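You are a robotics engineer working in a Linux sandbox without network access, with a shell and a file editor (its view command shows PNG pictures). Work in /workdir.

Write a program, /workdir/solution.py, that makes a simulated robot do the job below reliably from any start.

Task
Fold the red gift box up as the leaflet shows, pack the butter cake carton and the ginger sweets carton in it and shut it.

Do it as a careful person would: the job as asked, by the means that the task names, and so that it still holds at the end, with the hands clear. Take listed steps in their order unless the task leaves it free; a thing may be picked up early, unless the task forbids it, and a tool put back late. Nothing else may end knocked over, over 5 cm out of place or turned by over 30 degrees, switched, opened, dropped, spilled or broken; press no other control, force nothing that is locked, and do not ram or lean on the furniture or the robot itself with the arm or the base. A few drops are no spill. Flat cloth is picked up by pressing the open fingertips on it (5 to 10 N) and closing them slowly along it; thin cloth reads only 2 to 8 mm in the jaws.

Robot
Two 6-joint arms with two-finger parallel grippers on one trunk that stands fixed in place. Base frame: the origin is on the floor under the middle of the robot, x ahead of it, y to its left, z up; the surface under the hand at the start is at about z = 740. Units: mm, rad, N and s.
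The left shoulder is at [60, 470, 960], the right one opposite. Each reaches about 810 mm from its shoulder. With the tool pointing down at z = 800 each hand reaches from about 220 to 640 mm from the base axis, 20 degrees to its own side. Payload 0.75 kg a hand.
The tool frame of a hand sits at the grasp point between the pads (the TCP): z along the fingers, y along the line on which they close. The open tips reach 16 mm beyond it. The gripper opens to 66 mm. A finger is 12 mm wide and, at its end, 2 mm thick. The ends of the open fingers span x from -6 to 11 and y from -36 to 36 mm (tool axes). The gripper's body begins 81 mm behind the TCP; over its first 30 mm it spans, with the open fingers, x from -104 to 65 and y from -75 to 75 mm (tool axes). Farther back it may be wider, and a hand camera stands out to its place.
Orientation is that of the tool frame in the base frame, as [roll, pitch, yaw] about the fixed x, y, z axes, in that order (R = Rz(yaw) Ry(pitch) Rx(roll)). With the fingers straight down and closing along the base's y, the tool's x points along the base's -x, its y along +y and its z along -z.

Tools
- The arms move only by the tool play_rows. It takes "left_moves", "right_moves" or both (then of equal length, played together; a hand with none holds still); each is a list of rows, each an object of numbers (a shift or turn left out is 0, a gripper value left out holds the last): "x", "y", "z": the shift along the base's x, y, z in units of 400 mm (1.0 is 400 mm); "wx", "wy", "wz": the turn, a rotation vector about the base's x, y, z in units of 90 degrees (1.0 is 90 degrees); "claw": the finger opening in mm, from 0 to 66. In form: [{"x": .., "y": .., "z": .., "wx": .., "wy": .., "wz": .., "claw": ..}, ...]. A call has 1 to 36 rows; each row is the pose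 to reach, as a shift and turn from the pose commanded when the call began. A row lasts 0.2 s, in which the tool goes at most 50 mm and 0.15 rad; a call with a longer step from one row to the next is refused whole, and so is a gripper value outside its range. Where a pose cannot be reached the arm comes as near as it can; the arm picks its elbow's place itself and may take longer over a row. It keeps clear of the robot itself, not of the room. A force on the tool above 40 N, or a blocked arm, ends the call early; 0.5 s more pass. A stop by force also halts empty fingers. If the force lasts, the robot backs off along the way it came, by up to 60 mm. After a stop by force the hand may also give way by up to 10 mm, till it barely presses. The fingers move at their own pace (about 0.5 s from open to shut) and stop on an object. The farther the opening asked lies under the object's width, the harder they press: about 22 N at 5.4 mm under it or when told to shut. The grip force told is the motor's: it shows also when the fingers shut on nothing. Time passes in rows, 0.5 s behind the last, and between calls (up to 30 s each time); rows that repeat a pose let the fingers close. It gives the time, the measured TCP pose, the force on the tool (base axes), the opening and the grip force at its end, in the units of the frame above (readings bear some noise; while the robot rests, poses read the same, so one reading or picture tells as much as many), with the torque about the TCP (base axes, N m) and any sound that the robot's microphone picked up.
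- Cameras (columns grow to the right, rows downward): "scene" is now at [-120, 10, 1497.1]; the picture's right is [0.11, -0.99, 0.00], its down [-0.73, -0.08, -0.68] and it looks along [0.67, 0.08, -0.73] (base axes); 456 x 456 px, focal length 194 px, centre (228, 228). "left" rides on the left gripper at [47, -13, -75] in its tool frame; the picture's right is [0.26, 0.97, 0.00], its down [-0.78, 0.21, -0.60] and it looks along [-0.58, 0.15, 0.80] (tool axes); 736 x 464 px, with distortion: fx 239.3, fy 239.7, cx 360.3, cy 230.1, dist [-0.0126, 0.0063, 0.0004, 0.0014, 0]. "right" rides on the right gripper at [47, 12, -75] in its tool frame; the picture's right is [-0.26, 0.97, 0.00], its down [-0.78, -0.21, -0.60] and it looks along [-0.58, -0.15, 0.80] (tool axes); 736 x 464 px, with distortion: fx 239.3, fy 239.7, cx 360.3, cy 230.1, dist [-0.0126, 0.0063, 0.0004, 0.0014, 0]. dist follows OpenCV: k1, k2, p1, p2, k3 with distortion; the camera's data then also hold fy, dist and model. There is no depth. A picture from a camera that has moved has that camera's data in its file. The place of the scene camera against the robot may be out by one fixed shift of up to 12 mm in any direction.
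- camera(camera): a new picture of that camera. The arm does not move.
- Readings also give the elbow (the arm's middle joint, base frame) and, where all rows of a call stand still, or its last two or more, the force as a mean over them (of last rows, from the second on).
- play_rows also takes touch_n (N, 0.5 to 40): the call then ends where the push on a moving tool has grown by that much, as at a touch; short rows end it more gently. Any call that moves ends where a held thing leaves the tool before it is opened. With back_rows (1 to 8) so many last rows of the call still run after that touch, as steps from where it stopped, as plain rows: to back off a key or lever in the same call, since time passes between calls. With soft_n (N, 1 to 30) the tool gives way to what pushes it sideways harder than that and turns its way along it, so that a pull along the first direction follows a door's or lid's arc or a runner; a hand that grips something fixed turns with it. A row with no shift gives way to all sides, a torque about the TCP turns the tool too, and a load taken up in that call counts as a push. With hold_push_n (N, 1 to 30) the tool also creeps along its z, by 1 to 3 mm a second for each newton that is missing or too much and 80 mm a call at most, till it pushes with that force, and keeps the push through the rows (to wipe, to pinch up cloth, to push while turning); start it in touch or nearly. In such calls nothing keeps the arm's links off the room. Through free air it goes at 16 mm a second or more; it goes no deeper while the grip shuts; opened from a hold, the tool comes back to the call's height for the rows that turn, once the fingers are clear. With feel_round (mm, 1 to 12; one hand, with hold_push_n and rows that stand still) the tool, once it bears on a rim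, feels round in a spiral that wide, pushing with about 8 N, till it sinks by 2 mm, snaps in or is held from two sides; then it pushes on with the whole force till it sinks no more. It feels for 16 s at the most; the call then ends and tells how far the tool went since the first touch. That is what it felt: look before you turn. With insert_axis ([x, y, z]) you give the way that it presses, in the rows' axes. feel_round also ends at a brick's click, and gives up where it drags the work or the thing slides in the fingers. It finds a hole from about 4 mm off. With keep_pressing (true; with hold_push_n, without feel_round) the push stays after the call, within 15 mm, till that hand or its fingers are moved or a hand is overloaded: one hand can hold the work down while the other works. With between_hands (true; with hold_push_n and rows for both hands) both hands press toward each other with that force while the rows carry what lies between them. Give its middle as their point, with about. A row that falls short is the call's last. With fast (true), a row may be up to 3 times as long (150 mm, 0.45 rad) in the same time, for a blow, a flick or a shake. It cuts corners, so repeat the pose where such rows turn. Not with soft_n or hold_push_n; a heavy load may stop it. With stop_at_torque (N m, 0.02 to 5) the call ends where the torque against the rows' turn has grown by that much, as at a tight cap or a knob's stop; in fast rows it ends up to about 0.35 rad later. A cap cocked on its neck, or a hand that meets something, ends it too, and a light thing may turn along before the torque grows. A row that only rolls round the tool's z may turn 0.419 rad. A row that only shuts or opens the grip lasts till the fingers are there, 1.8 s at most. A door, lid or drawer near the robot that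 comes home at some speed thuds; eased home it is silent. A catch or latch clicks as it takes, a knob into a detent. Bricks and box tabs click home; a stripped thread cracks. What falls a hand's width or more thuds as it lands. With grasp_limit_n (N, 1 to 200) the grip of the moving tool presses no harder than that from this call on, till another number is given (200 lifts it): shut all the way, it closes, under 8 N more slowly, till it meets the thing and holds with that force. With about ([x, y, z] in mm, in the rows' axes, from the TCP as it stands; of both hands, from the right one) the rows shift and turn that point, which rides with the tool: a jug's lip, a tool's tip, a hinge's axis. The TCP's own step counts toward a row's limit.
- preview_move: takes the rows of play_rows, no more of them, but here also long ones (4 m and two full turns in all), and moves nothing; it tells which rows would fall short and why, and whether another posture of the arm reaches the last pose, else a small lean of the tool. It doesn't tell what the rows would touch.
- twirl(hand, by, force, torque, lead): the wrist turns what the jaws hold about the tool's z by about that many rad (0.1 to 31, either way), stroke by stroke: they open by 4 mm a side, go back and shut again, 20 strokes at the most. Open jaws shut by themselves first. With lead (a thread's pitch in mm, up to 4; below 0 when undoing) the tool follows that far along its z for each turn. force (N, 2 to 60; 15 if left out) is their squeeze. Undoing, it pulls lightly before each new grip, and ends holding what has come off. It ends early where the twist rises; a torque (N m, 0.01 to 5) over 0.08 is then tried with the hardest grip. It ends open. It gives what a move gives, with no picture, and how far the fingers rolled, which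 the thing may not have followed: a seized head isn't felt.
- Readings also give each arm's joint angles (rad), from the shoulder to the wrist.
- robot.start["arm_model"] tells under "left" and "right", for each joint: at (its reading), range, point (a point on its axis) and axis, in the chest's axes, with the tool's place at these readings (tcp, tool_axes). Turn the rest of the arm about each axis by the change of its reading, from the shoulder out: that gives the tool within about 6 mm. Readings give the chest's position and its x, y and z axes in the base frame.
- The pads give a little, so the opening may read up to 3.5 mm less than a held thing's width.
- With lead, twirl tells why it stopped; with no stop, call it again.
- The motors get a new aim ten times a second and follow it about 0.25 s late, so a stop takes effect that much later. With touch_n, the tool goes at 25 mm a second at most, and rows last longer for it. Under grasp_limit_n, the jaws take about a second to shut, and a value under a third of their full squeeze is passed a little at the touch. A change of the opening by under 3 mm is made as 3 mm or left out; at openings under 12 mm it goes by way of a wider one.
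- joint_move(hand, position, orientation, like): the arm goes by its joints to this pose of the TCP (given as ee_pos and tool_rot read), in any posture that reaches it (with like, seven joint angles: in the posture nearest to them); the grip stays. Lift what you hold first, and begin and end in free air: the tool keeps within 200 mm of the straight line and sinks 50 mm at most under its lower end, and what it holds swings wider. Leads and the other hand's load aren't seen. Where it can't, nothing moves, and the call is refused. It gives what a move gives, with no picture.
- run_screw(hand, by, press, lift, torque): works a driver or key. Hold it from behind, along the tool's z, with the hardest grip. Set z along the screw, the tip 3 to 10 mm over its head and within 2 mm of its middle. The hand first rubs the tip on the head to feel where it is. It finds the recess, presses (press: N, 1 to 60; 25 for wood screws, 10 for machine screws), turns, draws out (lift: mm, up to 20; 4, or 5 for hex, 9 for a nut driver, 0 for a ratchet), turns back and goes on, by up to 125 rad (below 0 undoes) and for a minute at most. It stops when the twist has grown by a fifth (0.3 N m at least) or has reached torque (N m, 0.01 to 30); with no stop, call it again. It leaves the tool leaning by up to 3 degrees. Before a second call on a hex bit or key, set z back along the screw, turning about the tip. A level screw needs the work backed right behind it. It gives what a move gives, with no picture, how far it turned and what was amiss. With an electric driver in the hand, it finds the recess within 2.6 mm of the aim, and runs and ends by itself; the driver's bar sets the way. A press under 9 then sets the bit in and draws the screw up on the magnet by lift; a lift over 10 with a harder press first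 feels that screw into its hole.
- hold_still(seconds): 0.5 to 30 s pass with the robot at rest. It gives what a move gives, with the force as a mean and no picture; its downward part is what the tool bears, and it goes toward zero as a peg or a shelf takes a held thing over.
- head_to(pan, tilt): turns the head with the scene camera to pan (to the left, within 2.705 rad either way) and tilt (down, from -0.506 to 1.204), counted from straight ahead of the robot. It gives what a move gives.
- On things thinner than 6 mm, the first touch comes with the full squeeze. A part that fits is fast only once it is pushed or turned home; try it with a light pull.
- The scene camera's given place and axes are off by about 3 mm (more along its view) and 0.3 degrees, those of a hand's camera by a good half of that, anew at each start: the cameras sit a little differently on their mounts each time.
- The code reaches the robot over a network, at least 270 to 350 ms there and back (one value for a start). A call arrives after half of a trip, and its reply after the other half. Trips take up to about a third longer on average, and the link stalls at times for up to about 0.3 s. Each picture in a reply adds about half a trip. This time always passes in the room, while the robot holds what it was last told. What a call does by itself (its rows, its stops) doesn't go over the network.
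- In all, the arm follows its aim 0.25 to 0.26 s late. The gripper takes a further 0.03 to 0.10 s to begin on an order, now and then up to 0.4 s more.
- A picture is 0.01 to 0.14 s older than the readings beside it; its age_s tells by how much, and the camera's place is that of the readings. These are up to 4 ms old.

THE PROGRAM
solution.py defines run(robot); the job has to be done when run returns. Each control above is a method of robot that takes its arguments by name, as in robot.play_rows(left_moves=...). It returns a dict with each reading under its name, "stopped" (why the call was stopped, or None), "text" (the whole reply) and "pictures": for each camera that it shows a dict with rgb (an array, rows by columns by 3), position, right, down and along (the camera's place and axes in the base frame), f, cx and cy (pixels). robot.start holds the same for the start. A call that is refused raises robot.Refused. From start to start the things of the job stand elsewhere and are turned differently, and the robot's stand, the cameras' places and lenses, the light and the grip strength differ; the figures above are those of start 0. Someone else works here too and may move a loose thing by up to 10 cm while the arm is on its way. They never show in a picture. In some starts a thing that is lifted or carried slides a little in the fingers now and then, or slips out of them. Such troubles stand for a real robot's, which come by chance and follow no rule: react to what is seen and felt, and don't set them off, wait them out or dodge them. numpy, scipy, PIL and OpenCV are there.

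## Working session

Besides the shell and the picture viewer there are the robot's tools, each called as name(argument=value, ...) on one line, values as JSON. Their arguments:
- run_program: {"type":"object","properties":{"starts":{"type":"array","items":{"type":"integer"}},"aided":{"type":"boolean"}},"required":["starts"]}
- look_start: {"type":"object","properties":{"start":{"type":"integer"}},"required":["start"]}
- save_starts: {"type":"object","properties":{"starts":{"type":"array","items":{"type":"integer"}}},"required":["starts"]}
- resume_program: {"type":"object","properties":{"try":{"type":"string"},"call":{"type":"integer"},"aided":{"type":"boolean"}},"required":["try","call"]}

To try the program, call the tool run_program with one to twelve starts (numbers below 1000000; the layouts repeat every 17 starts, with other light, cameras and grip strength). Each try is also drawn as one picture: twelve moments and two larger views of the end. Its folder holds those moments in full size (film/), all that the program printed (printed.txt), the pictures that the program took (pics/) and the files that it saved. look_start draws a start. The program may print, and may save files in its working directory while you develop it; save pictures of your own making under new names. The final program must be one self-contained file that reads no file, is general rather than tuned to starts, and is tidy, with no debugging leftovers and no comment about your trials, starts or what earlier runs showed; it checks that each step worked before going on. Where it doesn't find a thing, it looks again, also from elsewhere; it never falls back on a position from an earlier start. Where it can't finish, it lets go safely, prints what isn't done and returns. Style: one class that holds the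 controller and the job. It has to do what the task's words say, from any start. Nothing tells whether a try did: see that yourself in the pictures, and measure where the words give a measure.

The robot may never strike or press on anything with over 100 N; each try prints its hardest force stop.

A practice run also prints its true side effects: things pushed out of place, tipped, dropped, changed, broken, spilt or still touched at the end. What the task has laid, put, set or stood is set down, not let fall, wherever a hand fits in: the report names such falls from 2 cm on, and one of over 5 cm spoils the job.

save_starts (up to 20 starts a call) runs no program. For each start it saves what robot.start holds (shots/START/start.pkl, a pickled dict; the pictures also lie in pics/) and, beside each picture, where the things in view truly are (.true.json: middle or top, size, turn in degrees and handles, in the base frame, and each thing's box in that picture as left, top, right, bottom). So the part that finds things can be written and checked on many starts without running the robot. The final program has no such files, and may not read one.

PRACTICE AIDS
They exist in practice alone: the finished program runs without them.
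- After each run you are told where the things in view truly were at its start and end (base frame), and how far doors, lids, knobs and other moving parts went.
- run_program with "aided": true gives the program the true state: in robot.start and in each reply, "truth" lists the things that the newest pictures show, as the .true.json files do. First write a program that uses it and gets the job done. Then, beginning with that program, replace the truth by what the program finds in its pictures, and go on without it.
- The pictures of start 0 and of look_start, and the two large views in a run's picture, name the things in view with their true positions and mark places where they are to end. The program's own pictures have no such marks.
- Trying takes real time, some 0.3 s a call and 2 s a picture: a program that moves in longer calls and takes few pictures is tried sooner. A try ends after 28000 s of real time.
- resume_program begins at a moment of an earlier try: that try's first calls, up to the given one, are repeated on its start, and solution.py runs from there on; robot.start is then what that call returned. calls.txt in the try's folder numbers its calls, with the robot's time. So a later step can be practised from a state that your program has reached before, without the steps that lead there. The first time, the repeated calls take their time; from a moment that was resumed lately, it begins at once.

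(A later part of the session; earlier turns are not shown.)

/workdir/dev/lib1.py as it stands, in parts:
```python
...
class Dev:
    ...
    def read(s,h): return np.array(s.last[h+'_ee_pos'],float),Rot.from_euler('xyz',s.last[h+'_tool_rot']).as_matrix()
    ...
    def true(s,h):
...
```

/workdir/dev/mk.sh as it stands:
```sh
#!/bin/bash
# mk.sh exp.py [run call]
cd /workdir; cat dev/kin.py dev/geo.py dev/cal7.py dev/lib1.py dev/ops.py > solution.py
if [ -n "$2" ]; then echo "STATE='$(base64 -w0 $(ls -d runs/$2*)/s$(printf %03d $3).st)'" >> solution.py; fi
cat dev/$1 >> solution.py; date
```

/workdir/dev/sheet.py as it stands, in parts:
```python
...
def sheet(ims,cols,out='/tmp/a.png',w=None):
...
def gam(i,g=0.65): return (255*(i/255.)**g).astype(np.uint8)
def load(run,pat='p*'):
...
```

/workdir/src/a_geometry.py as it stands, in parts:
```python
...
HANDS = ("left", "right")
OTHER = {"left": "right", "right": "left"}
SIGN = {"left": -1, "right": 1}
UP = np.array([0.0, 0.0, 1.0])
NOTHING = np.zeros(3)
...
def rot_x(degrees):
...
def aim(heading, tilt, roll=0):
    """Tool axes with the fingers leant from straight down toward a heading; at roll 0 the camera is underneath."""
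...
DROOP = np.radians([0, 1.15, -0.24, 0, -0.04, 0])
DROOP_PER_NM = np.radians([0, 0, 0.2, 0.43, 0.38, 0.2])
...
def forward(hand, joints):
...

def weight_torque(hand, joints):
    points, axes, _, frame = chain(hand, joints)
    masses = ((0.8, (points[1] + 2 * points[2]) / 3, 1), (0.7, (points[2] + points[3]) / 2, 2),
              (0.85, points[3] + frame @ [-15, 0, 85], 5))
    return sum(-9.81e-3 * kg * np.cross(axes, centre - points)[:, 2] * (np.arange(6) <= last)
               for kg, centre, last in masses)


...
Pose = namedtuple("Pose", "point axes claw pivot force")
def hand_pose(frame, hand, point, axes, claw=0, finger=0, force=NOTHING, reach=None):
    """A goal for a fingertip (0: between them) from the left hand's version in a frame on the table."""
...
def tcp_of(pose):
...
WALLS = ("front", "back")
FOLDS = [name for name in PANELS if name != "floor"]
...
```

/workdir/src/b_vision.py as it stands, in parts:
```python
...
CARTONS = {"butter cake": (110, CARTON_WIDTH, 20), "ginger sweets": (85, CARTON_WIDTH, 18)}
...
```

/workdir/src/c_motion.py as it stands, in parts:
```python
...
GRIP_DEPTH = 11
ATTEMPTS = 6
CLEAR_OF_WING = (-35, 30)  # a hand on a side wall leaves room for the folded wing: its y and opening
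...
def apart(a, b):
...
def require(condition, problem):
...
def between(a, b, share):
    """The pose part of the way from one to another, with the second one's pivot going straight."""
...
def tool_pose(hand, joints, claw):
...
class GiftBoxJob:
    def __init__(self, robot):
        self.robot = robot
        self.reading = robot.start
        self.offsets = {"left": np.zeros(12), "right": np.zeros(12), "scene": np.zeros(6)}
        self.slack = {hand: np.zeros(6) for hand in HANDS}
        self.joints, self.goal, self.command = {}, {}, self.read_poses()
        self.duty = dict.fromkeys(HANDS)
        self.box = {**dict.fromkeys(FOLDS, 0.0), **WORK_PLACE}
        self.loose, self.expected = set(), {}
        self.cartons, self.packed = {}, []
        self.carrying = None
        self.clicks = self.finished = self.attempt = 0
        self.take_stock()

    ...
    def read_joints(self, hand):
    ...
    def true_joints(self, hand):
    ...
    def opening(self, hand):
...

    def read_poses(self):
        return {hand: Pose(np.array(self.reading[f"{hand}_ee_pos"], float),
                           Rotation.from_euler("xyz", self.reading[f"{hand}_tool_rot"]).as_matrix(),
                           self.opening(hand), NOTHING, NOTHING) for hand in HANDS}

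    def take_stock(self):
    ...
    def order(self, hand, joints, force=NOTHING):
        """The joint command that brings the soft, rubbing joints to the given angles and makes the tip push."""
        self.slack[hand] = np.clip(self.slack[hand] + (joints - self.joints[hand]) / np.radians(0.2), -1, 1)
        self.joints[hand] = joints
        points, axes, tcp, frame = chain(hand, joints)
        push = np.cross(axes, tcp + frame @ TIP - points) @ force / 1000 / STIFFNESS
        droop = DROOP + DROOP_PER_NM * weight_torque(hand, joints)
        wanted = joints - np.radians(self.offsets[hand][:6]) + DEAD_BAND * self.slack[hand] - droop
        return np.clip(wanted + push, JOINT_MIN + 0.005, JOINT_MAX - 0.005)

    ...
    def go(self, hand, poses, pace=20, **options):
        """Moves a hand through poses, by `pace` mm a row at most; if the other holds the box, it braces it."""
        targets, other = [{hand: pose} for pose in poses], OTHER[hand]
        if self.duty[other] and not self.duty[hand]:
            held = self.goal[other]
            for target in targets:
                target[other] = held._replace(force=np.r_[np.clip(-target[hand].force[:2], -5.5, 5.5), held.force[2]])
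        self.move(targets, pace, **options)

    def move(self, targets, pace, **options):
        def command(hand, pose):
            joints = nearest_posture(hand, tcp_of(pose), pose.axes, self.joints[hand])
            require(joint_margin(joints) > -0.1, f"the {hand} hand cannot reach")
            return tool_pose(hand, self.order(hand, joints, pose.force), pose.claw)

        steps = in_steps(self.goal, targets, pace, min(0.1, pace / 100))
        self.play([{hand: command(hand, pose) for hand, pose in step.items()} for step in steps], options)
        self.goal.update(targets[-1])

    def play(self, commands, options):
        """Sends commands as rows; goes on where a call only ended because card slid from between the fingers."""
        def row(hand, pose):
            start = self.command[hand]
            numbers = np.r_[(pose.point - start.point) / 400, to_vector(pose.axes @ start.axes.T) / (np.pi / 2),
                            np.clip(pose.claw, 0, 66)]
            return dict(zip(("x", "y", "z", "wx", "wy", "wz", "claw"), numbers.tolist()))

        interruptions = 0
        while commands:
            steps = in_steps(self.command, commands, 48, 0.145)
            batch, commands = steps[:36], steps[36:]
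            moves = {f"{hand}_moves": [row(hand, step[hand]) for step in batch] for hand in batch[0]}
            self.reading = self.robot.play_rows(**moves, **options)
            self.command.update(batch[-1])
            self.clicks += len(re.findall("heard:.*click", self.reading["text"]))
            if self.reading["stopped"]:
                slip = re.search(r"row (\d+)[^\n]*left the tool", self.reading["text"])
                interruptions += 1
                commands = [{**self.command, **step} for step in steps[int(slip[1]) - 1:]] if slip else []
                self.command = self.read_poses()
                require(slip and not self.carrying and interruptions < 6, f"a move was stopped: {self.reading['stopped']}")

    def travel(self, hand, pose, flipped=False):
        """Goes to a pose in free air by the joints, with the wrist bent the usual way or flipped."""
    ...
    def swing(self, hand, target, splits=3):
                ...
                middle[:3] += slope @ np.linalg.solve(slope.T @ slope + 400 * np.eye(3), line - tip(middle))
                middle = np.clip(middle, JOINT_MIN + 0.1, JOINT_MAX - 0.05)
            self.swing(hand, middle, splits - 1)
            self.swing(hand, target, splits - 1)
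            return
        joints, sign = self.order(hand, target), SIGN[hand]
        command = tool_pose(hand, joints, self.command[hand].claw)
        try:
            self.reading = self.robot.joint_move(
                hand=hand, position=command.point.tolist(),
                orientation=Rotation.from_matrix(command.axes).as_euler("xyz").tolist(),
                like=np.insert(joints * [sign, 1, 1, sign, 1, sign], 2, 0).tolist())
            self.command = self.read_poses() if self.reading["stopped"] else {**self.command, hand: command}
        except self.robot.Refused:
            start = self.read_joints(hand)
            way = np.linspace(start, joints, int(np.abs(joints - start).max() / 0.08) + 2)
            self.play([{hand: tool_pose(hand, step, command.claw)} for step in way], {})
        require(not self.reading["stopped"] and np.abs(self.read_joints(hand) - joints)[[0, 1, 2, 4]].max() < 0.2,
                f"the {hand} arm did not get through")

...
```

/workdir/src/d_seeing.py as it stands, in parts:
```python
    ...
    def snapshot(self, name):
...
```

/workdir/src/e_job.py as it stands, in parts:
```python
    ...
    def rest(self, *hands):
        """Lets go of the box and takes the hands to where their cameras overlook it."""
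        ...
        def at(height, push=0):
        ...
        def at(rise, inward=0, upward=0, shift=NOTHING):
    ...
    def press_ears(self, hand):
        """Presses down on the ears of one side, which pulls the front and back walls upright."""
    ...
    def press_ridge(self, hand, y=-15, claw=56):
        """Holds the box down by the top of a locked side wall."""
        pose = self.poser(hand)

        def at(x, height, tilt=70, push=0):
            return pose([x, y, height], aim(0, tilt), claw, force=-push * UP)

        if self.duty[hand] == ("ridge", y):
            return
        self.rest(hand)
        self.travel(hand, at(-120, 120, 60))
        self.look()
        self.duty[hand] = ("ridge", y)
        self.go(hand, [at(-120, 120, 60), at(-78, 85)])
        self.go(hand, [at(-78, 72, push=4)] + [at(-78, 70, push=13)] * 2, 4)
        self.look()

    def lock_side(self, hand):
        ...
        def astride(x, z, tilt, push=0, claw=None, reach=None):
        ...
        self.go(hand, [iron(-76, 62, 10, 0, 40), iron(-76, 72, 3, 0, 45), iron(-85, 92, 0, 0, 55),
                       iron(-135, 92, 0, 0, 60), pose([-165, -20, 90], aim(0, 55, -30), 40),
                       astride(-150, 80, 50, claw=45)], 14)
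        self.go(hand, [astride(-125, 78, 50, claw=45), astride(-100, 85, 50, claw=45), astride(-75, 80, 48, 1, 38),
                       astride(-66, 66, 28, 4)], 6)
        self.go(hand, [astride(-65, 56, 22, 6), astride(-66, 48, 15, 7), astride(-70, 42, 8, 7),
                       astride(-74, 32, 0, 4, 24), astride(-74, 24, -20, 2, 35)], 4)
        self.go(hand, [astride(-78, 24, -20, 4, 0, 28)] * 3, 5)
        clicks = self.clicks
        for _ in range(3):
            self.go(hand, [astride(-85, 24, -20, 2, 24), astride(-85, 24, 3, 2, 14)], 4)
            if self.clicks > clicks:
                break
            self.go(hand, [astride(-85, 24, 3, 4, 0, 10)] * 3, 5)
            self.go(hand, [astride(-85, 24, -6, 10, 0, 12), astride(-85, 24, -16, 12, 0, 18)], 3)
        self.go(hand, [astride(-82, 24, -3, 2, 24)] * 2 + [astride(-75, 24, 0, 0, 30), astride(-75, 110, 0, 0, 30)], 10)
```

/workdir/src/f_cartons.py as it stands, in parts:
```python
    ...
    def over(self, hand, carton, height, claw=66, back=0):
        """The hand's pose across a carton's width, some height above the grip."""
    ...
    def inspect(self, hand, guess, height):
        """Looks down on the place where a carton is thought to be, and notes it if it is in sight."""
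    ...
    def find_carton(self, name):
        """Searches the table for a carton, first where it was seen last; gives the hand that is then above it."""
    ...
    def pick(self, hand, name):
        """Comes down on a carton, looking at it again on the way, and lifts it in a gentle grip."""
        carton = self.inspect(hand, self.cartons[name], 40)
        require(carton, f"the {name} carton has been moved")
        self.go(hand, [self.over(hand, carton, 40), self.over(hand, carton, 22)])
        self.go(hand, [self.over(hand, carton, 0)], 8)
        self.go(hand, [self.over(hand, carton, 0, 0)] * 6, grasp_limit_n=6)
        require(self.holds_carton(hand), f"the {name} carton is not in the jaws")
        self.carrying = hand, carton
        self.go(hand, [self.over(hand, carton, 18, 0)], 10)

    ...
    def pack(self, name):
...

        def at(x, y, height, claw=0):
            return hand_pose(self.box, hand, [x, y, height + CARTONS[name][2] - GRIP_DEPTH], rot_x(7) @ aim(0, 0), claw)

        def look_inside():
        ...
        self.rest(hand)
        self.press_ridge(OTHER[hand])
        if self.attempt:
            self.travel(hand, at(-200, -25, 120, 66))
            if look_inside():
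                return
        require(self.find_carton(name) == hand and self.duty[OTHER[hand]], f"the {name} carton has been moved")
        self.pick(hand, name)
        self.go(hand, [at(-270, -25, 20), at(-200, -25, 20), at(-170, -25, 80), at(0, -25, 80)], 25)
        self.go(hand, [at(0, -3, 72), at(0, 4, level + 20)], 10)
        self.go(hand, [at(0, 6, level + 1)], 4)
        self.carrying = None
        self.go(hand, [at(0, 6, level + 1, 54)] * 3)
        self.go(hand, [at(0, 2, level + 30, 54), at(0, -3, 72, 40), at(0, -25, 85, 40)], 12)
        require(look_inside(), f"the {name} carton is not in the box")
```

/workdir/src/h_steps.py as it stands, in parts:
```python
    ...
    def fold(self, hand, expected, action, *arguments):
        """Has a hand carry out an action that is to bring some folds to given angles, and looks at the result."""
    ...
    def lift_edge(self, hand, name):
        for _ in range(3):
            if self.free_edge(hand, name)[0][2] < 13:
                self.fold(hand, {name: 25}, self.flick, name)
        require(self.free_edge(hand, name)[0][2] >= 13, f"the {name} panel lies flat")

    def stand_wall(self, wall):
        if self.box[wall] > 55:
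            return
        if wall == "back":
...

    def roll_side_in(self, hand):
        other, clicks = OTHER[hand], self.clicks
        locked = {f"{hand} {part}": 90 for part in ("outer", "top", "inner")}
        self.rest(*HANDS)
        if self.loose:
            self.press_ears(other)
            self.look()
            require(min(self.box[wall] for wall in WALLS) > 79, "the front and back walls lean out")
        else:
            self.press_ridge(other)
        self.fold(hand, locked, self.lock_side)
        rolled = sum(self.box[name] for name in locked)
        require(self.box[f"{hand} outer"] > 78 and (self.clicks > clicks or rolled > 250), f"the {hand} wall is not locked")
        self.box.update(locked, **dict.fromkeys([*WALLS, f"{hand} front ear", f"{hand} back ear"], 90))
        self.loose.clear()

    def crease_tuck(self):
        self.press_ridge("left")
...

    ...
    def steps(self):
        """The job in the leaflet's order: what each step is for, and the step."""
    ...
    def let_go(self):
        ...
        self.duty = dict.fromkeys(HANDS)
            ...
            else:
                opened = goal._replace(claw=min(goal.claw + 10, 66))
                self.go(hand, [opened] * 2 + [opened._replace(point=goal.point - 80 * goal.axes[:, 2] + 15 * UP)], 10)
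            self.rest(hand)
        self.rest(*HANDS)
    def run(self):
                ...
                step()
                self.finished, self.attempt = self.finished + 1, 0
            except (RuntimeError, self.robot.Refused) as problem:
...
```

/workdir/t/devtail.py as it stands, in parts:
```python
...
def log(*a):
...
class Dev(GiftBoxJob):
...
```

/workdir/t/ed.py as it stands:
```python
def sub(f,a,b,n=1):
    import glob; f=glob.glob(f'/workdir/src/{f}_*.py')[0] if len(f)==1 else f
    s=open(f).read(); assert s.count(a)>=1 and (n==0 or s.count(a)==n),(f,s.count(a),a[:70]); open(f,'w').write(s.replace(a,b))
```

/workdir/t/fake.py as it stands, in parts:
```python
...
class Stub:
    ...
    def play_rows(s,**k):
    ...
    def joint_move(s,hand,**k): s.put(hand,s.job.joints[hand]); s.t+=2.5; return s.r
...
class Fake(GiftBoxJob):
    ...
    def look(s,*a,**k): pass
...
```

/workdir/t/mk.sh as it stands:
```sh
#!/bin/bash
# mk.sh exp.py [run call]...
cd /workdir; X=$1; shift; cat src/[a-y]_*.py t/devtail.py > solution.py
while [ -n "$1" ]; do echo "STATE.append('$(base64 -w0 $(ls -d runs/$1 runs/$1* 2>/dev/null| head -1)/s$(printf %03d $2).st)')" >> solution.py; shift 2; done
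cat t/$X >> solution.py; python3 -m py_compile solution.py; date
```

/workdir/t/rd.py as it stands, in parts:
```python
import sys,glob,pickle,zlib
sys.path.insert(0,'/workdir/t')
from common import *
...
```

```bash
cd /workdir && cat > /tmp/e.py <<'E'
import sys; sys.path.insert(0,'/workdir/t')
from ed import sub
sub('a','''def weight_torque(hand, joints):
    points''','''def droop(hand, joints):
    """How far the arm's weight takes each joint from its command."""
    points''')
sub('a','''    return sum(-9.81e-3 * kg * np.cross(axes, centre - points)[:, 2] * (np.arange(6) <= last)
               for kg, centre, last in masses)''','''    torque = sum(-9.81e-3 * kg * np.cross(axes, centre - points)[:, 2] * (np.arange(6) <= last)
                 for kg, centre, last in masses)
    return DROOP + DROOP_PER_NM * torque''')
sub('c','''        droop = DROOP + DROOP_PER_NM * weight_torque(hand, joints)
''','')
sub('c','self.slack[hand] - droop\n','self.slack[hand] - droop(hand, joints)\n')
sub('c','''    def read_poses(self):
        return {hand: Pose(np.array(self.reading[f"{hand}_ee_pos"], float),
                           Rotation.from_euler("xyz", self.reading[f"{hand}_tool_rot"]).as_matrix(),
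                           self.opening(hand), NOTHING, NOTHING) for hand in HANDS}
''','''    def standing_orders(self):
        """The commands that keep the arms where they are."""
        return {hand: tool_pose(hand, self.read_joints(hand) - droop(hand, self.read_joints(hand)), self.opening(hand))
                for hand in HANDS}

    def note(self, reading):
        """Takes in the reply to a move; after a stop, lets the arms come to rest. Gives the reason for the stop."""
        self.reading = reading
        self.clicks += sum(sounds.count("click") for sounds in re.findall("heard:.*", reading["text"]))
        if reading["stopped"]:
            self.reading = self.robot.hold_still(seconds=0.5)
            self.command = self.standing_orders()
        return reading["stopped"]
''')
sub('c','{}, {}, self.read_poses()','{}, {}, self.standing_orders()')
sub('c','''            self.reading = self.robot.play_rows(**moves, **options)
            self.command.update(batch[-1])
            self.clicks += len(re.findall("heard:.*click", self.reading["text"]))
            if self.reading["stopped"]:
                slip = re.search(r"row (\\d+)[^\\n]*left the tool", self.reading["text"])
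                interruptions += 1
                commands = [{**self.command, **step} for step in steps[int(slip[1]) - 1:]] if slip else []
                self.command = self.read_poses()
                require(slip and not self.carrying and interruptions < 6, f"a move was stopped: {self.reading['stopped']}")
''','''            reading = self.robot.play_rows(**moves, **options)
            self.command = wanted = {**self.command, **batch[-1]}
            stop = self.note(reading)
            if stop:
                slip = re.search(r"row (\\d+).*left the tool", stop)
                interruptions += 1
                require(slip and not self.carrying and interruptions < 6, stop)
                commands = [{**wanted, **step} for step in steps[int(slip[1]) - 1:]]
''')
sub('c','''            self.reading = self.robot.joint_move(
                hand=hand, position=command.point.tolist(),
                orientation=Rotation.from_matrix(command.axes).as_euler("xyz").tolist(),
                like=np.insert(joints * [sign, 1, 1, sign, 1, sign], 2, 0).tolist())
            self.command = self.read_poses() if self.reading["stopped"] else {**self.command, hand: command}
''','''            reading = self.robot.joint_move(
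                hand=hand, position=command.point.tolist(),
                orientation=Rotation.from_matrix(command.axes).as_euler("xyz").tolist(),
                like=np.insert(joints * [sign, 1, 1, sign, 1, sign], 2, 0).tolist())
            self.command[hand] = command
            require(not self.note(reading), reading["stopped"])
''')
sub('c','''        require(not self.reading["stopped"] and np.abs(self.read_joints(hand) - joints)[[0, 1, 2, 4]].max() < 0.2,
                f"the {hand} arm did not get through")''','''        require(np.abs(self.read_joints(hand) - joints)[[0, 1, 2, 4]].max() < 0.2, f"the {hand} arm did not get through")''')
sub('c','''        self.goal.update(targets[-1])
''','''        self.goal.update(targets[-1])
        for hand, pose in targets[-1].items():
            require(np.linalg.norm(forward(hand, self.true_joints(hand))[0] - tcp_of(pose)) < 28, f"the {hand} hand is held up")
''')
sub('c','''                target[other] = held._replace(force=np.r_[np.clip(-target[hand].force[:2], -5.5, 5.5), held.force[2]])
''','''                brace = np.clip(-target[hand].force[:2], -5.5, 5.5)
                target[other] = held._replace(force=np.r_[brace, held.force[2] + 0.45 * np.linalg.norm(brace)])
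''')
sub('e','push=13)] * 2','push=12)] * 2')
sub('e','''        clicks = self.clicks
        for _ in range(3):
            self.go(hand, [astride(-85, 24, -20, 2, 24), astride(-85, 24, 3, 2, 14)], 4)
            if self.clicks > clicks:
                break
            self.go(hand, [astride(-85, 24, 3, 4, 0, 10)] * 3, 5)
            self.go(hand, [astride(-85, 24, -6, 10, 0, 12), astride(-85, 24, -16, 12, 0, 18)], 3)
''','''        for _ in range(3):
            self.go(hand, [astride(-85, 24, -20, 2, 24), astride(-85, 24, 3, 2, 14)], 4)
            for tilt, push, reach in ((3, 4, 10), (-6, 10, 12), (-11, 11, 15), (-16, 11.5, 18)):
                if self.clicks < TABS:
                    self.go(hand, [astride(-85, 24, tilt, push, 0, reach)] * (3 if tilt > 0 else 1), 3)
            if self.clicks >= TABS:
                break
''')
sub('c','ATTEMPTS = 6','TABS = 2  # of each inner wall\nATTEMPTS = 6')
s=open('/workdir/src/h_steps.py').read()
i=s.index("    def roll_side_in"); j=s.index("    def crease_tuck")
s=s[:i]+'''    def roll_side_in(self, hand):
        locked = {f"{hand} {part}": 90 for part in ("outer", "top", "inner")}
        if self.clicks < TABS:
            self.rest(*HANDS)
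            if self.loose:
                self.press_ears(OTHER[hand])
                self.look()
                require(min(self.box[wall] for wall in WALLS) > 79, "the front and back walls lean out")
            else:
                self.press_ridge(OTHER[hand])
            self.fold(hand, locked, self.lock_side)
        rolled = sum(self.box[name] for name in locked)
        require(self.box[f"{hand} outer"] > 78 and (self.clicks or rolled > 250), f"the {hand} wall is not locked")
        self.box.update(locked, **dict.fromkeys([*WALLS, f"{hand} front ear", f"{hand} back ear"], 90))
        self.loose.clear()

'''+s[j:]
open('/workdir/src/h_steps.py','w').write(s)
sub('h','self.finished, self.attempt = self.finished + 1, 0','self.finished, self.attempt, self.clicks = self.finished + 1, 0, 0')
sub('h','''                opened = goal._replace(claw=min(goal.claw + 10, 66))
                self.go(hand, [opened] * 2 + [opened._replace(point=goal.point - 80 * goal.axes[:, 2] + 15 * UP)], 10)
''','''                opened, back = goal._replace(claw=min(goal.claw + 16, 66)), 15 * UP - 80 * goal.axes[:, 2]
                back[1] *= back[1] * SIGN[hand] < 0  # never toward the other hand
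                self.go(hand, [opened] * 4 + [opened._replace(point=goal.point + back)], 10)
''')
sub('f','''        carton = self.inspect(hand, self.cartons[name], 40)
        require(carton, f"the {name} carton has been moved")
        self.go(hand, [self.over(hand, carton, 40), self.over(hand, carton, 22)])
        self.go(hand, [self.over(hand, carton, 0)], 8)
''','''        seen = [self.cartons[name]]
        while len(seen) < 3 or apart(*seen[-2:]) > 3:
            seen.append(self.inspect(hand, seen[-1], 40))
            require(seen[-1] and len(seen) < 8, f"the {name} carton has been moved")
        carton = seen[-1]
        self.go(hand, [self.over(hand, carton, 40), self.over(hand, carton, 22)])
        self.go(hand, [self.over(hand, carton, 0)], 4, touch_n=6)
''')
sub('f','''        def at(x, y, height, claw=0):
            return hand_pose(self.box, hand, [x, y, height + CARTONS[name][2] - GRIP_DEPTH], rot_x(7) @ aim(0, 0), claw)
''','''        def at(x, y, height, claw=0, lean=7):
            return hand_pose(self.box, hand, [x, y, height + CARTONS[name][2] - GRIP_DEPTH], rot_x(lean) @ aim(0, 0), claw)
''')
sub('f','''        self.go(hand, [at(-270, -25, 20), at(-200, -25, 20), at(-170, -25, 80), at(0, -25, 80)], 25)
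        self.go(hand, [at(0, -3, 72), at(0, 4, level + 20)], 10)
''','''        self.go(hand, [at(-270, -25, 20), at(-200, -15, 20)], 25)
        self.go(hand, [at(-170, -5, 84, lean=16), at(0, -5, 84, lean=16), at(0, -3, 60, lean=16)], 35)
        self.go(hand, [at(0, 0, 45, lean=15), at(0, 4, level + 15)], 10)
''')
sub('f','at(0, 2, level + 30, 54), at(0, -3, 72, 40), at(0, -25, 85, 40)','at(0, 2, level + 25, 54), at(0, -16, 56, 40), at(0, -25, 85, 40)')
E
python3 /tmp/e.py; cat t/f6.py; sed -n 1,60p t/fake.py | cut -c1-200
```

```text
from fake import *
import fake
U=lambda **k:j.box.update({n.replace('_',' '):v for n,v in k.items()})
for bx,by in((365,0),(365,-13),(360,15)):
  print('#',bx,by)
  j=Fake(); j.rest(*HANDS); j.box.update({k:90 for k in FOLDS if k not in('lid','tuck') and 'wing' not in k},x=bx,y=by)
  j.snapshot=lambda h:(0,0); fake.fit_carton=lambda n,*a,**k:j.cartons[n]; j.opening=lambda h:48
  j.cartons={'butter cake':dict(name='butter cake',x=430,y=350,z=0,yaw=-140),'ginger sweets':dict(name='ginger sweets',x=510,y=-290,z=0,yaw=28)}
  for h in HANDS:
    for o in OVERLOOKS: j.overlook(h,*o); j.rest(h)
  for n in CARTONS: j.pack(n)
  U(lid=-6); j.fold_tuck('right'); U(tuck=62); j.rest('right'); j.fold_wing('right'); U(right_wing=91); j.rest(*HANDS)
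  j.press_ridge('right',-35,30); j.fold_wing('left'); U(left_wing=91); j.rest('left'); j.shut('left'); U(lid=90,tuck=90); j.rest(*HANDS)
  print(j.robot.t)
import sys,glob,pickle
exec(''.join(open(f).read() for f in sorted(glob.glob('/workdir/src/[a-y]_*.py'))))
from scipy.spatial import ConvexHull
np.set_printoptions(suppress=True,linewidth=200,precision=0)
NAMES=['f+','f-','rail','body','cam','d405']
@lru_cache(None)
def parts(hand,c):
    s=SIGN[hand]
    P=[finger_points(c,f)+TIP+[0,f*c/2,0] for f in(1,-1)]+[corners((-35,25),(-73,73),(-100,-75)),corners((-35,30),(-32,32),(-230,-100)),corners((25,66),(12*s-16,12*s+16),(-100,-68)),corners((-110,-35)
    out=[]
    for p in P:
        H=ConvexHull(p); v=p[H.vertices]
        if len(p)==8: q=np.array([a+(b-a)*t for a in v for b in v for t in np.linspace(0,.5,6)]); q=np.unique(q.round(1),axis=0)
        else: q=p[::7]
        out.append((np.unique(H.equations.round(4),axis=0),np.vstack([q,v])))
    return out
def panel_points(state):
    P=[];N=[]
    for n,(A,s) in folded(state).items():
        o=PANELS[n].outline; g=np.array([(x,y) for x in np.linspace(o[:,0].min()+.1,o[:,0].max()-.1,11) for y in np.linspace(o[:,1].min()+.1,o[:,1].max()-.1,11) if cv2.pointPolygonTest(o.astype(np.flo
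        P.append(g@A[:,:2].T+s); N+=[n]*len(g)
    return np.vstack(P),N
class Stub:
    Refused=KeyError
    def __init__(s): s.start=pickle.load(open('/workdir/shots/7/start.pkl','rb')); s.r={**s.start,'text':'','stopped':None}; s.t=0
    def put(s,h,q):
        g=SIGN[h]; p,R=forward(h,q); s.r[h+'_joint angles']=np.insert(q*[g,1,1,g,1,g],2,0); s.r[h+'_ee_pos']=p; s.r[h+'_tool_rot']=Rotation.from_matrix(R).as_euler('xyz')
    def play_rows(s,**k):
        for h in HANDS:
            if h+'_moves' in k: s.put(h,s.job.joints[h]); s.r[h+'_gripper_width']=k[h+'_moves'][-1]['claw']; s.t+=.2*len(k[h+'_moves'])+.9
        return s.r
    def joint_move(s,hand,**k): s.put(hand,s.job.joints[hand]); s.t+=2.5; return s.r
    def __getattr__(s,n): return lambda **k:s.r
class Fake(GiftBoxJob):
    def __init__(s): r=Stub(); super().__init__(r); r.job=s; s.rep={}; s.key=None; s.swinging=False; s.claw=None; s.seen=set()
    def look(s,*a,**k): pass
    def sight(s,*a): return []
    def note(s,k,d,lim):
        if d<lim: s.rep[k]=min(s.rep.get(k,999),int(round(d)))
    def check(s,h,q):
        o=OTHER[h]; p,R=forward(h,q); po,Ro=forward(o,s.joints[o]); c=s.claw if s.claw is not None else s.goal[h].claw
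        if s.key!=tuple(s.box.values()): s.key=tuple(s.box.values()); s.pp=panel_points(s.box)
        s.note('margin%d'%(1+np.minimum(q-JOINT_MIN,JOINT_MAX-q).argmin()),np.degrees(joint_margin(q)),5)
        if not s.swinging: s.note('sing',abs(np.degrees(q[4])),8)
        B=(s.pp[0]-p)@R; O=[((x@Ro.T+po)-p)@R for _,x in parts(o,int(round(s.goal[o].claw/6)*6))]
        for n,(E,x) in zip(NAMES,parts(h,int(round(c/6)*6))):
            w=x@R.T+p; s.note(n+'/platform',np.hypot(np.maximum(w[:,0]-173,0),np.maximum(w[:,2]-833,0)).min(),10); s.note(n+'/leaflet',555-w[:,0].max(),0)
            if n[0]!='f' or s.swinging:
                s.note(n+'/table',w[:,2].min()-740,8); d=(B@E[:,:3].T+E[:,3]).max(1); s.note(n+'/'+s.pp[1][d.argmin()],d.min(),12 if s.swinging else 3)
            if np.linalg.norm(p-po)<400:
                for m,y in zip(NAMES,O): s.note(n+'/'+m,(y@E[:,:3].T+E[:,3]).max(1).min(),14 if s.swinging else 12)
    def order(s,h,q,force=NOTHING):
        if s.swinging:
            for x in np.linspace(s.joints[h],q,8): s.check(h,x)
        else: s.claw=sys._getframe(1).f_locals['pose'].claw; s.check(h,q); s.claw=None
        return super().order(h,q,force)
    def flush(s,h,w):
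        f=sys._getframe(2)
        while f.f_code.co_name in('go','shift','rest','slide'): w+=' '+f.f_code.co_name; f=f.f_back
        if s.rep: print(f.f_code.co_name,'+%d'%(f.f_lineno-f.f_code.co_firstlineno),h[0],w,' '.join(f'{k}={v}' for k,v in s.rep.items()))
```

```bash
cd /workdir && sed -i 's/def note(self, reading)/def heed(self, reading)/; s/self\.note(reading)/self.heed(reading)/' src/c_motion.py && grep "== lock\|== pack" runs/076_start109/log.txt | cut -c1-60; ls runs/076_start109/s38[0-9].st runs/076_start109/s41[0-9].st; cat > t/x5.py <<'E'
def run(robot):
    j = Dev(robot); j.clicks = 0
    j.box.update({k: 90 for k in FOLDS if k not in ('lid', 'tuck') and 'wing' not in k}); j.loose.clear(); j.expected = {}
    j.rest(*HANDS); j.look()
    for name, hand, x in (('butter cake', 'left', -60), ('ginger sweets', 'right', -105)):
        def at(x, y, height, claw=0, lean=7):
            return hand_pose(j.box, hand, [x, y, height + CARTONS[name][2] - GRIP_DEPTH], rot_x(lean) @ aim(0, 0), claw)
        j.find_carton(name); j.pick(hand, name)
        j.go(hand, [at(-270, -25, 20), at(-200, -15, 20)], 25)
        j.go(hand, [at(-170, -5, 84, lean=16), at(x, -5, 84, lean=16)], 35)
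        j.carrying = None
        j.go(hand, [at(x, -5, 84, 66, lean=16)] * 5)
        for X in (-50, -120, -200):
            j.go(hand, [at(X, -25, 130, 66)], 30); j.snapshot(hand)
        log(j.robot.calls, j.robot.true['x'], j.robot.true['y'], [t for n, t in j.robot.things.items() if name in n])
        j.rest(hand)
    j.look()
E
t/mk.sh x5.py 076_start109 386
```

```text
356 == lock the left inner wall 675 F=87 L=-8 lt=83 li=96 rf
388 == lock the right inner wall 748 lt=94 li=86 rt=82 ri=97
417 == pack the butter cake carton 798 L=-3 lt=93 li=86 rt=9
445 == pack the ginger sweets carton 847 L=-3 lt=94 li=86 rt
runs/076_start109/s380.st
runs/076_start109/s381.st
runs/076_start109/s382.st
runs/076_start109/s383.st
runs/076_start109/s386.st
runs/076_start109/s388.st
runs/076_start109/s389.st
runs/076_start109/s410.st
runs/076_start109/s411.st
runs/076_start109/s412.st
runs/076_start109/s413.st
runs/076_start109/s414.st
runs/076_start109/s416.st
runs/076_start109/s417.st
runs/076_start109/s418.st
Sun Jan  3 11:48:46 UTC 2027
```

```bash
cd /workdir && sed -n '381,391p' runs/076_start109/calls.txt | cut -c1-80
```

```text
381 734.9 s play_rows
382 738.8 s play_rows
383 742.2 s play_rows
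384 744.4 s joint_move
385 746.5 s joint_move
386 748.1 s play_rows
387 748.5 s camera
388 748.9 s camera
389 751.6 s play_rows
390 753.3 s joint_move
391 755.0 s joint_move
```

resume_program(try="076_start109", call=386, aided=true)

```text
start 109: the program crashed; ended at 820 s after 50 calls; force stops 0; side effects: butter cake carton was let fall 4 cm into its place; ginger sweets carton was let fall 3 cm into its place; picture: runs/077_start109/film.png
truly, at the start (base frame, mm): red gift box middle [339.0, 1.0, 741.0], turned -92.0 degrees; butter cake carton middle [371.0, 411.0, 750.0], turned -48.0 degrees; red gift box inside top [343.0, 1.0, 743.0], turned -92.0 degrees; ginger sweets carton middle [403.0, -257.0, 749.0], turned -180.0 degrees; red gift box right wall top middle [333.0, -158.0, 741.0], turned to 0.0 degrees (shut 90.0, open 0.0); red gift box right inner wall middle [331.0, -193.0, 741.0], turned to 0.0 degrees (shut 90.0, open 0.0); red gift box right back ear middle [421.0, -117.0, 741.0], turned to 0.0 degrees (shut 90.0, open 0.0); red gift box right outer wall middle [334.0, -124.0, 741.0], turned to -0.0 degrees (shut 90.0, open 0.0); red gift box right lid wing middle [510.0, -111.0, 741.0], turned to 0.0 degrees (shut 90.0, open 0.0); red gift box right front ear middle [248.0, -110.0, 741.0], turned to -0.0 degrees (shut 90.0, open 0.0); red gift box back wall middle [427.0, -2.0, 741.0], turned to -0.0 degrees (shut 90.0, open 0.0); red gift box lid middle [513.0, -5.0, 741.0], turned to -0.0 degrees (shut 90.0, open 0.0); red gift box front wall middle [251.0, 5.0, 741.0], turned to 0.0 degrees (shut 90.0, open 0.0); red gift box left inner wall middle [346.0, 195.0, 741.0], turned to 0.0 degrees (shut 90.0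, open 0.0); red gift box left wall top middle [345.0, 161.0, 741.0], turned to 0.0 degrees (shut 90.0, open 0.0); red gift box left outer wall middle [344.0, 126.0, 741.0], turned to -0.0 degrees (shut 90.0, open 0.0)
truly, at the end (base frame, mm): red gift box middle [363.0, -6.0, 741.0], turned -87.0 degrees; butter cake carton middle [355.0, 46.0, 788.0], turned -87.0 degrees; red gift box inside top [367.0, -6.0, 743.0], turned -87.0 degrees; ginger sweets carton middle [366.0, -135.0, 782.0], turned 54.0 degrees; red gift box left lid wing middle [417.0, 101.0, 860.0], turned to 0.5 degrees (shut 90.0, open 0.0); red gift box right lid wing middle [427.0, -109.0, 860.0], turned to -1.4 degrees (shut 90.0, open 0.0); red gift box right wall top middle [367.0, -96.0, 805.0], turned to 82.6 degrees (shut 90.0, open 0.0); red gift box left wall top middle [359.0, 84.0, 804.0], turned to 93.3 degrees (shut 90.0, open 0.0); red gift box right outer wall middle [367.0, -100.0, 773.0], turned to 89.6 degrees (shut 90.0, open 0.0); red gift box right inner wall middle [367.0, -93.0, 774.0], turned to 96.7 degrees (shut 90.0, open 0.0); red gift box right back ear middle [399.0, -95.0, 772.0], turned to 89.5 degrees (shut 90.0, open 0.0); red gift box right front ear middle [335.0, -98.0, 772.0], turned to 89.5 degrees (shut 90.0, open 0.0); red gift box left outer wall middle [359.0, 87.0, 773.0], turned to 89.6 degrees (shut 90.0, open 0.0); red gift box left back ear middle [390.0, 85.0, 772.0], turned to 89.5 degrees (shut 90.0, open 0.0); red gift box left inner wall middle [359.0, 80.0, 773.0], turned to 86.1 degrees (shut 90.0, open 0.0); red gift box left front ear middle [327.0, 82.0, 772.0], turned to 89.5 degrees (shut 90.0, open 0.0)
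truly, parts that move: red gift box right wall top turns from 90 (shut) to 0 (open) degrees: 0 at the start, 0 to 98.9 on the way, 82.6 at the end; red gift box right inner wall turns from 90 (shut) to 0 (open) degrees: 0 at the start, 0 to 110.1 on the way, 96.7 at the end; red gift box right back ear turns from 90 (shut) to 0 (open) degrees: 0 at the start, -7.5 to 164.8 on the way, 89.5 at the end; red gift box right outer wall turns from 90 (shut) to 0 (open) degrees: -0 at the start, -0 to 94.2 on the way, 89.6 at the end; red gift box right lid wing turns from 90 (shut) to 0 (open) degrees: 0 at the start, -3.7 to 0 on the way, -1.4 at the end; red gift box right front ear turns from 90 (shut) to 0 (open) degrees: -0 at the start, -8.2 to 172 on the way, 89.5 at the end; red gift box back wall turns from 90 (shut) to 0 (open) degrees: -0 at the start, -0 to 141.6 on the way, 89.4 at the end; red gift box lid turns from 90 (shut) to 0 (open) degrees: -0 at the start, -7.5 to -0 on the way, -1.4 at the end
Traceback (most recent call last):
  File "solution.py", line 1543, in run
    j.look()
    ~~~~~~^^
  File "solution.py", line 1521, in look
    super().look(); T = s.robot.true
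    ~~~~~~~~~~~~^^
  File "solution.py", line 860, in look
    require(fit > 0.8, "the box is not to be made out")
    ~~~~~~~^^^^^^^^^^^^^^^^^^^^^^^^^^^^^^^^^^^^^^^^^^^^
  File "solution.py", line 635, in require
    raise RuntimeError(problem)
RuntimeError: the box is not to be made out
```

```bash
cd /workdir; cat runs/077*/log.txt | cut -c1-250; python3 dev/sheet.py 077 'p4*t' 4 400
```

```text
400 pick L -417,24,32 e0,-2,1 F-1,2,5 c66 | 
401 pick L -416,24,9 e0,-2,0 F0,0,4 c66 | 
402 pick L -416,24,8 e0,-2,-1 F1,3,4 c47 | 
403 pick L -416,23,26 e0,-3,-1 F0,1,-9 c47 | 
404 run L -201,-16,28 e-1,-1,-1 F-9,-6,1 c47 | 
405 run L -61,-7,91 e-1,-2,-2 F-12,-6,1 c47 | 
406 run L -60,-6,91 e0,-1,-2 F5,2,2 c66 | 
407 run L -50,-24,134 e0,1,-5 F0,-1,-6 c66 | 
409 run L -119,-24,138 e1,1,-1 F13,7,-2 c66 | 
411 run L -199,-24,141 e1,1,2 F10,7,-2 c66 | 
412 363.0 -6.0 [{'name': 'butter cake carton', 'centre': [355.0, 46.0, 788.0], 'size': [110.0, 48.0, 20.0], 'yaw': -87.0, 'tilt': 43, 'foot_top_z': [743.0, 832.0]}]
420 pick R -325,21,27 e-2,-3,-2 F0,-3,4 c66 | 
421 pick R -325,23,7 e-2,-1,0 F1,2,5 c66 | 
422 pick R -326,23,5 e-3,-2,-2 F-1,-1,4 c47 | 
423 pick R -326,22,22 e-3,-3,-3 F0,0,-8 c47 | 
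424 run R -200,-15,26 e0,0,-1 F-8,-7,2 c47 | 
425 run R -105,-4,90 e0,1,-1 F-11,-8,0 c47 | 
426 run R -104,-5,89 e1,0,-2 F-4,-4,-2 c66 | 
427 run R -50,-25,136 e0,0,-1 F-13,-9,-1 c66 | 
429 run R -120,-26,136 e0,-1,-1 F10,8,-2 c66 | 
431 run R -199,-24,138 e1,1,1 F9,9,-1 c66 | 
432 363.0 -6.0 [{'name': 'ginger sweets carton', 'centre': [366.0, -135.0, 782.0], 'size': [85.0, 48.0, 18.0], 'yaw': 54.0, 'tilt': 90, 'foot_top_z': [740.0, 825.0]}]
```

```bash
cd /workdir && python3 - <<'E'
import sys; sys.path.insert(0,'dev')
from sheet import *
R={r['file']:r for r in load('077','p4*')}
sheet([gam(R[k]['pic']['rgb']) for k in ('p408_left','p410_left','p412_left','p428_right','p430_right','p432_right')]+[gam(R[k]['pic']['rgb']) for k in list(R)[-2:]],3,w=480)
E
```

```text
(no output)
```

View /tmp/a.png

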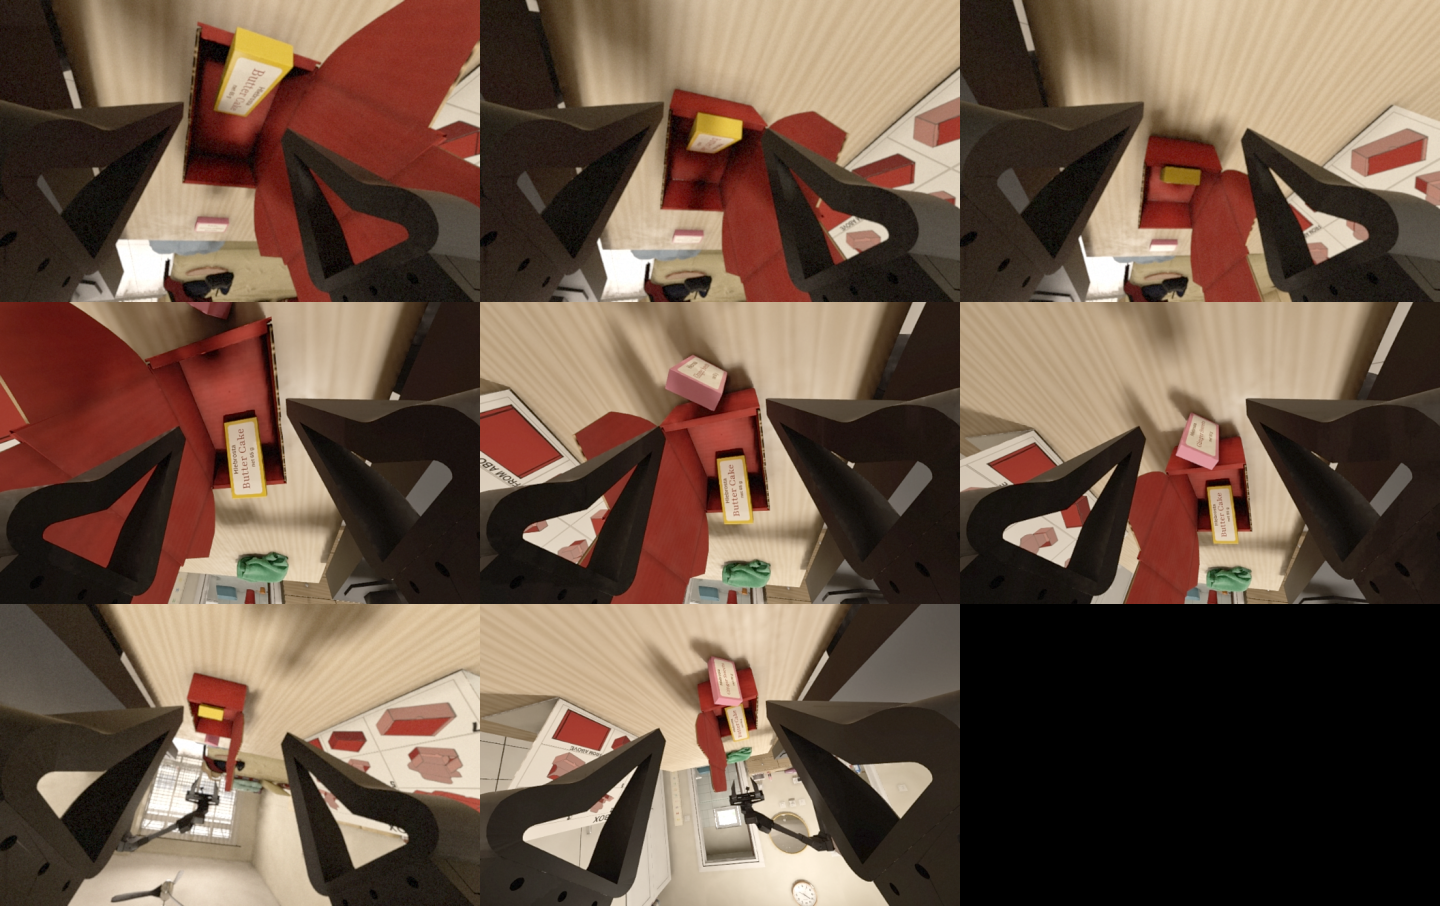

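```bash
cd /workdir && cat > t/x5.py <<'E'
class Drop(Dev):
    DROPS = DROPS_
    def go(s, hand, poses, pace=20, **o):
        if pace == 35 and s.carrying and s.DROPS:
            d = s.DROPS.pop(0)
            if d:
                P = [s.goal[hand]] + poses; k = int(d); p = between(P[k], P[k + 1], d - k)
                super().go(hand, poses[:k] + [p], pace); super().go(hand, [p._replace(claw=60)] * 3); super().go(hand, [p._replace(claw=24)] * 3)
                raise RuntimeError('forced drop')
        super().go(hand, poses, pace, **o)
def run(robot):
    j = Drop(robot); j.clicks = 0; j.finished += 1
    j.box.update({k: 90 for k in FOLDS if k not in ('lid', 'tuck') and 'wing' not in k}); j.loose.clear(); j.expected = {}
    try: j.run()
    except SystemExit: pass
E
sed 's/DROPS_/[0.6, 0, 1.9]/' t/x5.py > t/x6.py; t/mk.sh x6.py 076_start109 386
```

```text
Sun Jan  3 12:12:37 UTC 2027
```

resume_program(try="076_start109", call=386, aided=true)

```text
start 109: the program ran to its end; ended at 1103 s after 203 calls; force stops 0; side effects: ginger sweets carton was let fall 4 cm into its place; picture: runs/078_start109/film.png
truly, at the start (base frame, mm): red gift box middle [339.0, 1.0, 741.0], turned -92.0 degrees; butter cake carton middle [371.0, 411.0, 750.0], turned -48.0 degrees; red gift box inside top [343.0, 1.0, 743.0], turned -92.0 degrees; ginger sweets carton middle [403.0, -257.0, 749.0], turned -180.0 degrees; red gift box right wall top middle [333.0, -158.0, 741.0], turned to 0.0 degrees (shut 90.0, open 0.0); red gift box right inner wall middle [331.0, -193.0, 741.0], turned to 0.0 degrees (shut 90.0, open 0.0); red gift box right back ear middle [421.0, -117.0, 741.0], turned to 0.0 degrees (shut 90.0, open 0.0); red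 gift box right outer wall middle [334.0, -124.0, 741.0], turned to -0.0 degrees (shut 90.0, open 0.0); red gift box right lid wing middle [510.0, -111.0, 741.0], turned to 0.0 degrees (shut 90.0, open 0.0); red gift box right front ear middle [248.0, -110.0, 741.0], turned to -0.0 degrees (shut 90.0, open 0.0); red gift box back wall middle [427.0, -2.0, 741.0], turned to -0.0 degrees (shut 90.0, open 0.0); red gift box lid middle [513.0, -5.0, 741.0], turned to -0.0 degrees (shut 90.0, open 0.0); red gift box front wall middle [251.0, 5.0, 741.0], turned to 0.0 degrees (shut 90.0, open 0.0); red gift box left inner wall middle [346.0, 195.0, 741.0], turned to 0.0 degrees (shut 90.0, open 0.0); red gift box left wall top middle [345.0, 161.0, 741.0], turned to 0.0 degrees (shut 90.0, open 0.0); red gift box left outer wall middle [344.0, 126.0, 741.0], turned to -0.0 degrees (shut 90.0, open 0.0)
truly, at the end (base frame, mm): red gift box left wall top middle [360.0, 88.0, 804.0], turned to 93.5 degrees (shut 90.0, open 0.0); red gift box right wall top middle [369.0, -92.0, 804.0], turned to 93.1 degrees (shut 90.0, open 0.0); red gift box left outer wall middle [360.0, 92.0, 773.0], turned to 89.6 degrees (shut 90.0, open 0.0); red gift box right outer wall middle [369.0, -95.0, 773.0], turned to 89.6 degrees (shut 90.0, open 0.0); red gift box left inner wall middle [360.0, 84.0, 773.0], turned to 85.9 degrees (shut 90.0, open 0.0); red gift box left lid wing middle [362.0, 79.0, 779.0], turned to 91.5 degrees (shut 90.0, open 0.0); red gift box right inner wall middle [368.0, -88.0, 773.0], turned to 86.3 degrees (shut 90.0, open 0.0); red gift box right lid wing middle [369.0, -83.0, 779.0], turned to 92.9 degrees (shut 90.0, open 0.0); red gift box lid middle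 [365.0, -2.0, 802.0], turned to 91.5 degrees (shut 90.0, open 0.0); red gift box back wall middle [420.0, 1.0, 773.0], turned to 90.9 degrees (shut 90.0, open 0.0); red gift box front wall middle [307.0, -5.0, 773.0], turned to 89.3 degrees (shut 90.0, open 0.0); green toddler t-shirt middle [400.0, 619.0, 762.0], its own corners (two of the hem, then the upper outer ends) [[445.0, 564.0, 756.0], [414.0, 566.0, 741.0], [429.0, 623.0, 741.0], [296.0, 566.0, 741.0]], the middle of its top edge [384.0, 654.0, 744.0], 23% lying open
truly, parts that move: red gift box right wall top turns from 90 (shut) to 0 (open) degrees: 0 at the start, 0 to 95 on the way, 93.1 at the end; red gift box right inner wall turns from 90 (shut) to 0 (open) degrees: 0 at the start, 0 to 96.7 on the way, 86.3 at the end; red gift box right back ear turns from 90 (shut) to 0 (open) degrees: 0 at the start, 0 to 90.1 on the way, 90 at the end; red gift box right outer wall turns from 90 (shut) to 0 (open) degrees: -0 at the start, -0 to 90.5 on the way, 89.6 at the end; red gift box right lid wing turns from 90 (shut) to 0 (open) degrees: 0 at the start, -9 to 172 on the way, 92.9 at the end; red gift box right front ear turns from 90 (shut) to 0 (open) degrees: -0 at the start, -0 to 90.1 on the way, 89.5 at the end; red gift box back wall turns from 90 (shut) to 0 (open) degrees: -0 at the start, -0 to 91.2 on the way, 90.9 at the end; red gift box lid turns from 90 (shut) to 0 (open) degrees: -0 at the start, -4.3 to 91.5 on the way, 91.5 at the end
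Could not pack the butter cake carton: forced drop
Could not pack the ginger sweets carton: forced drop
The box is folded, packed and shut.
```

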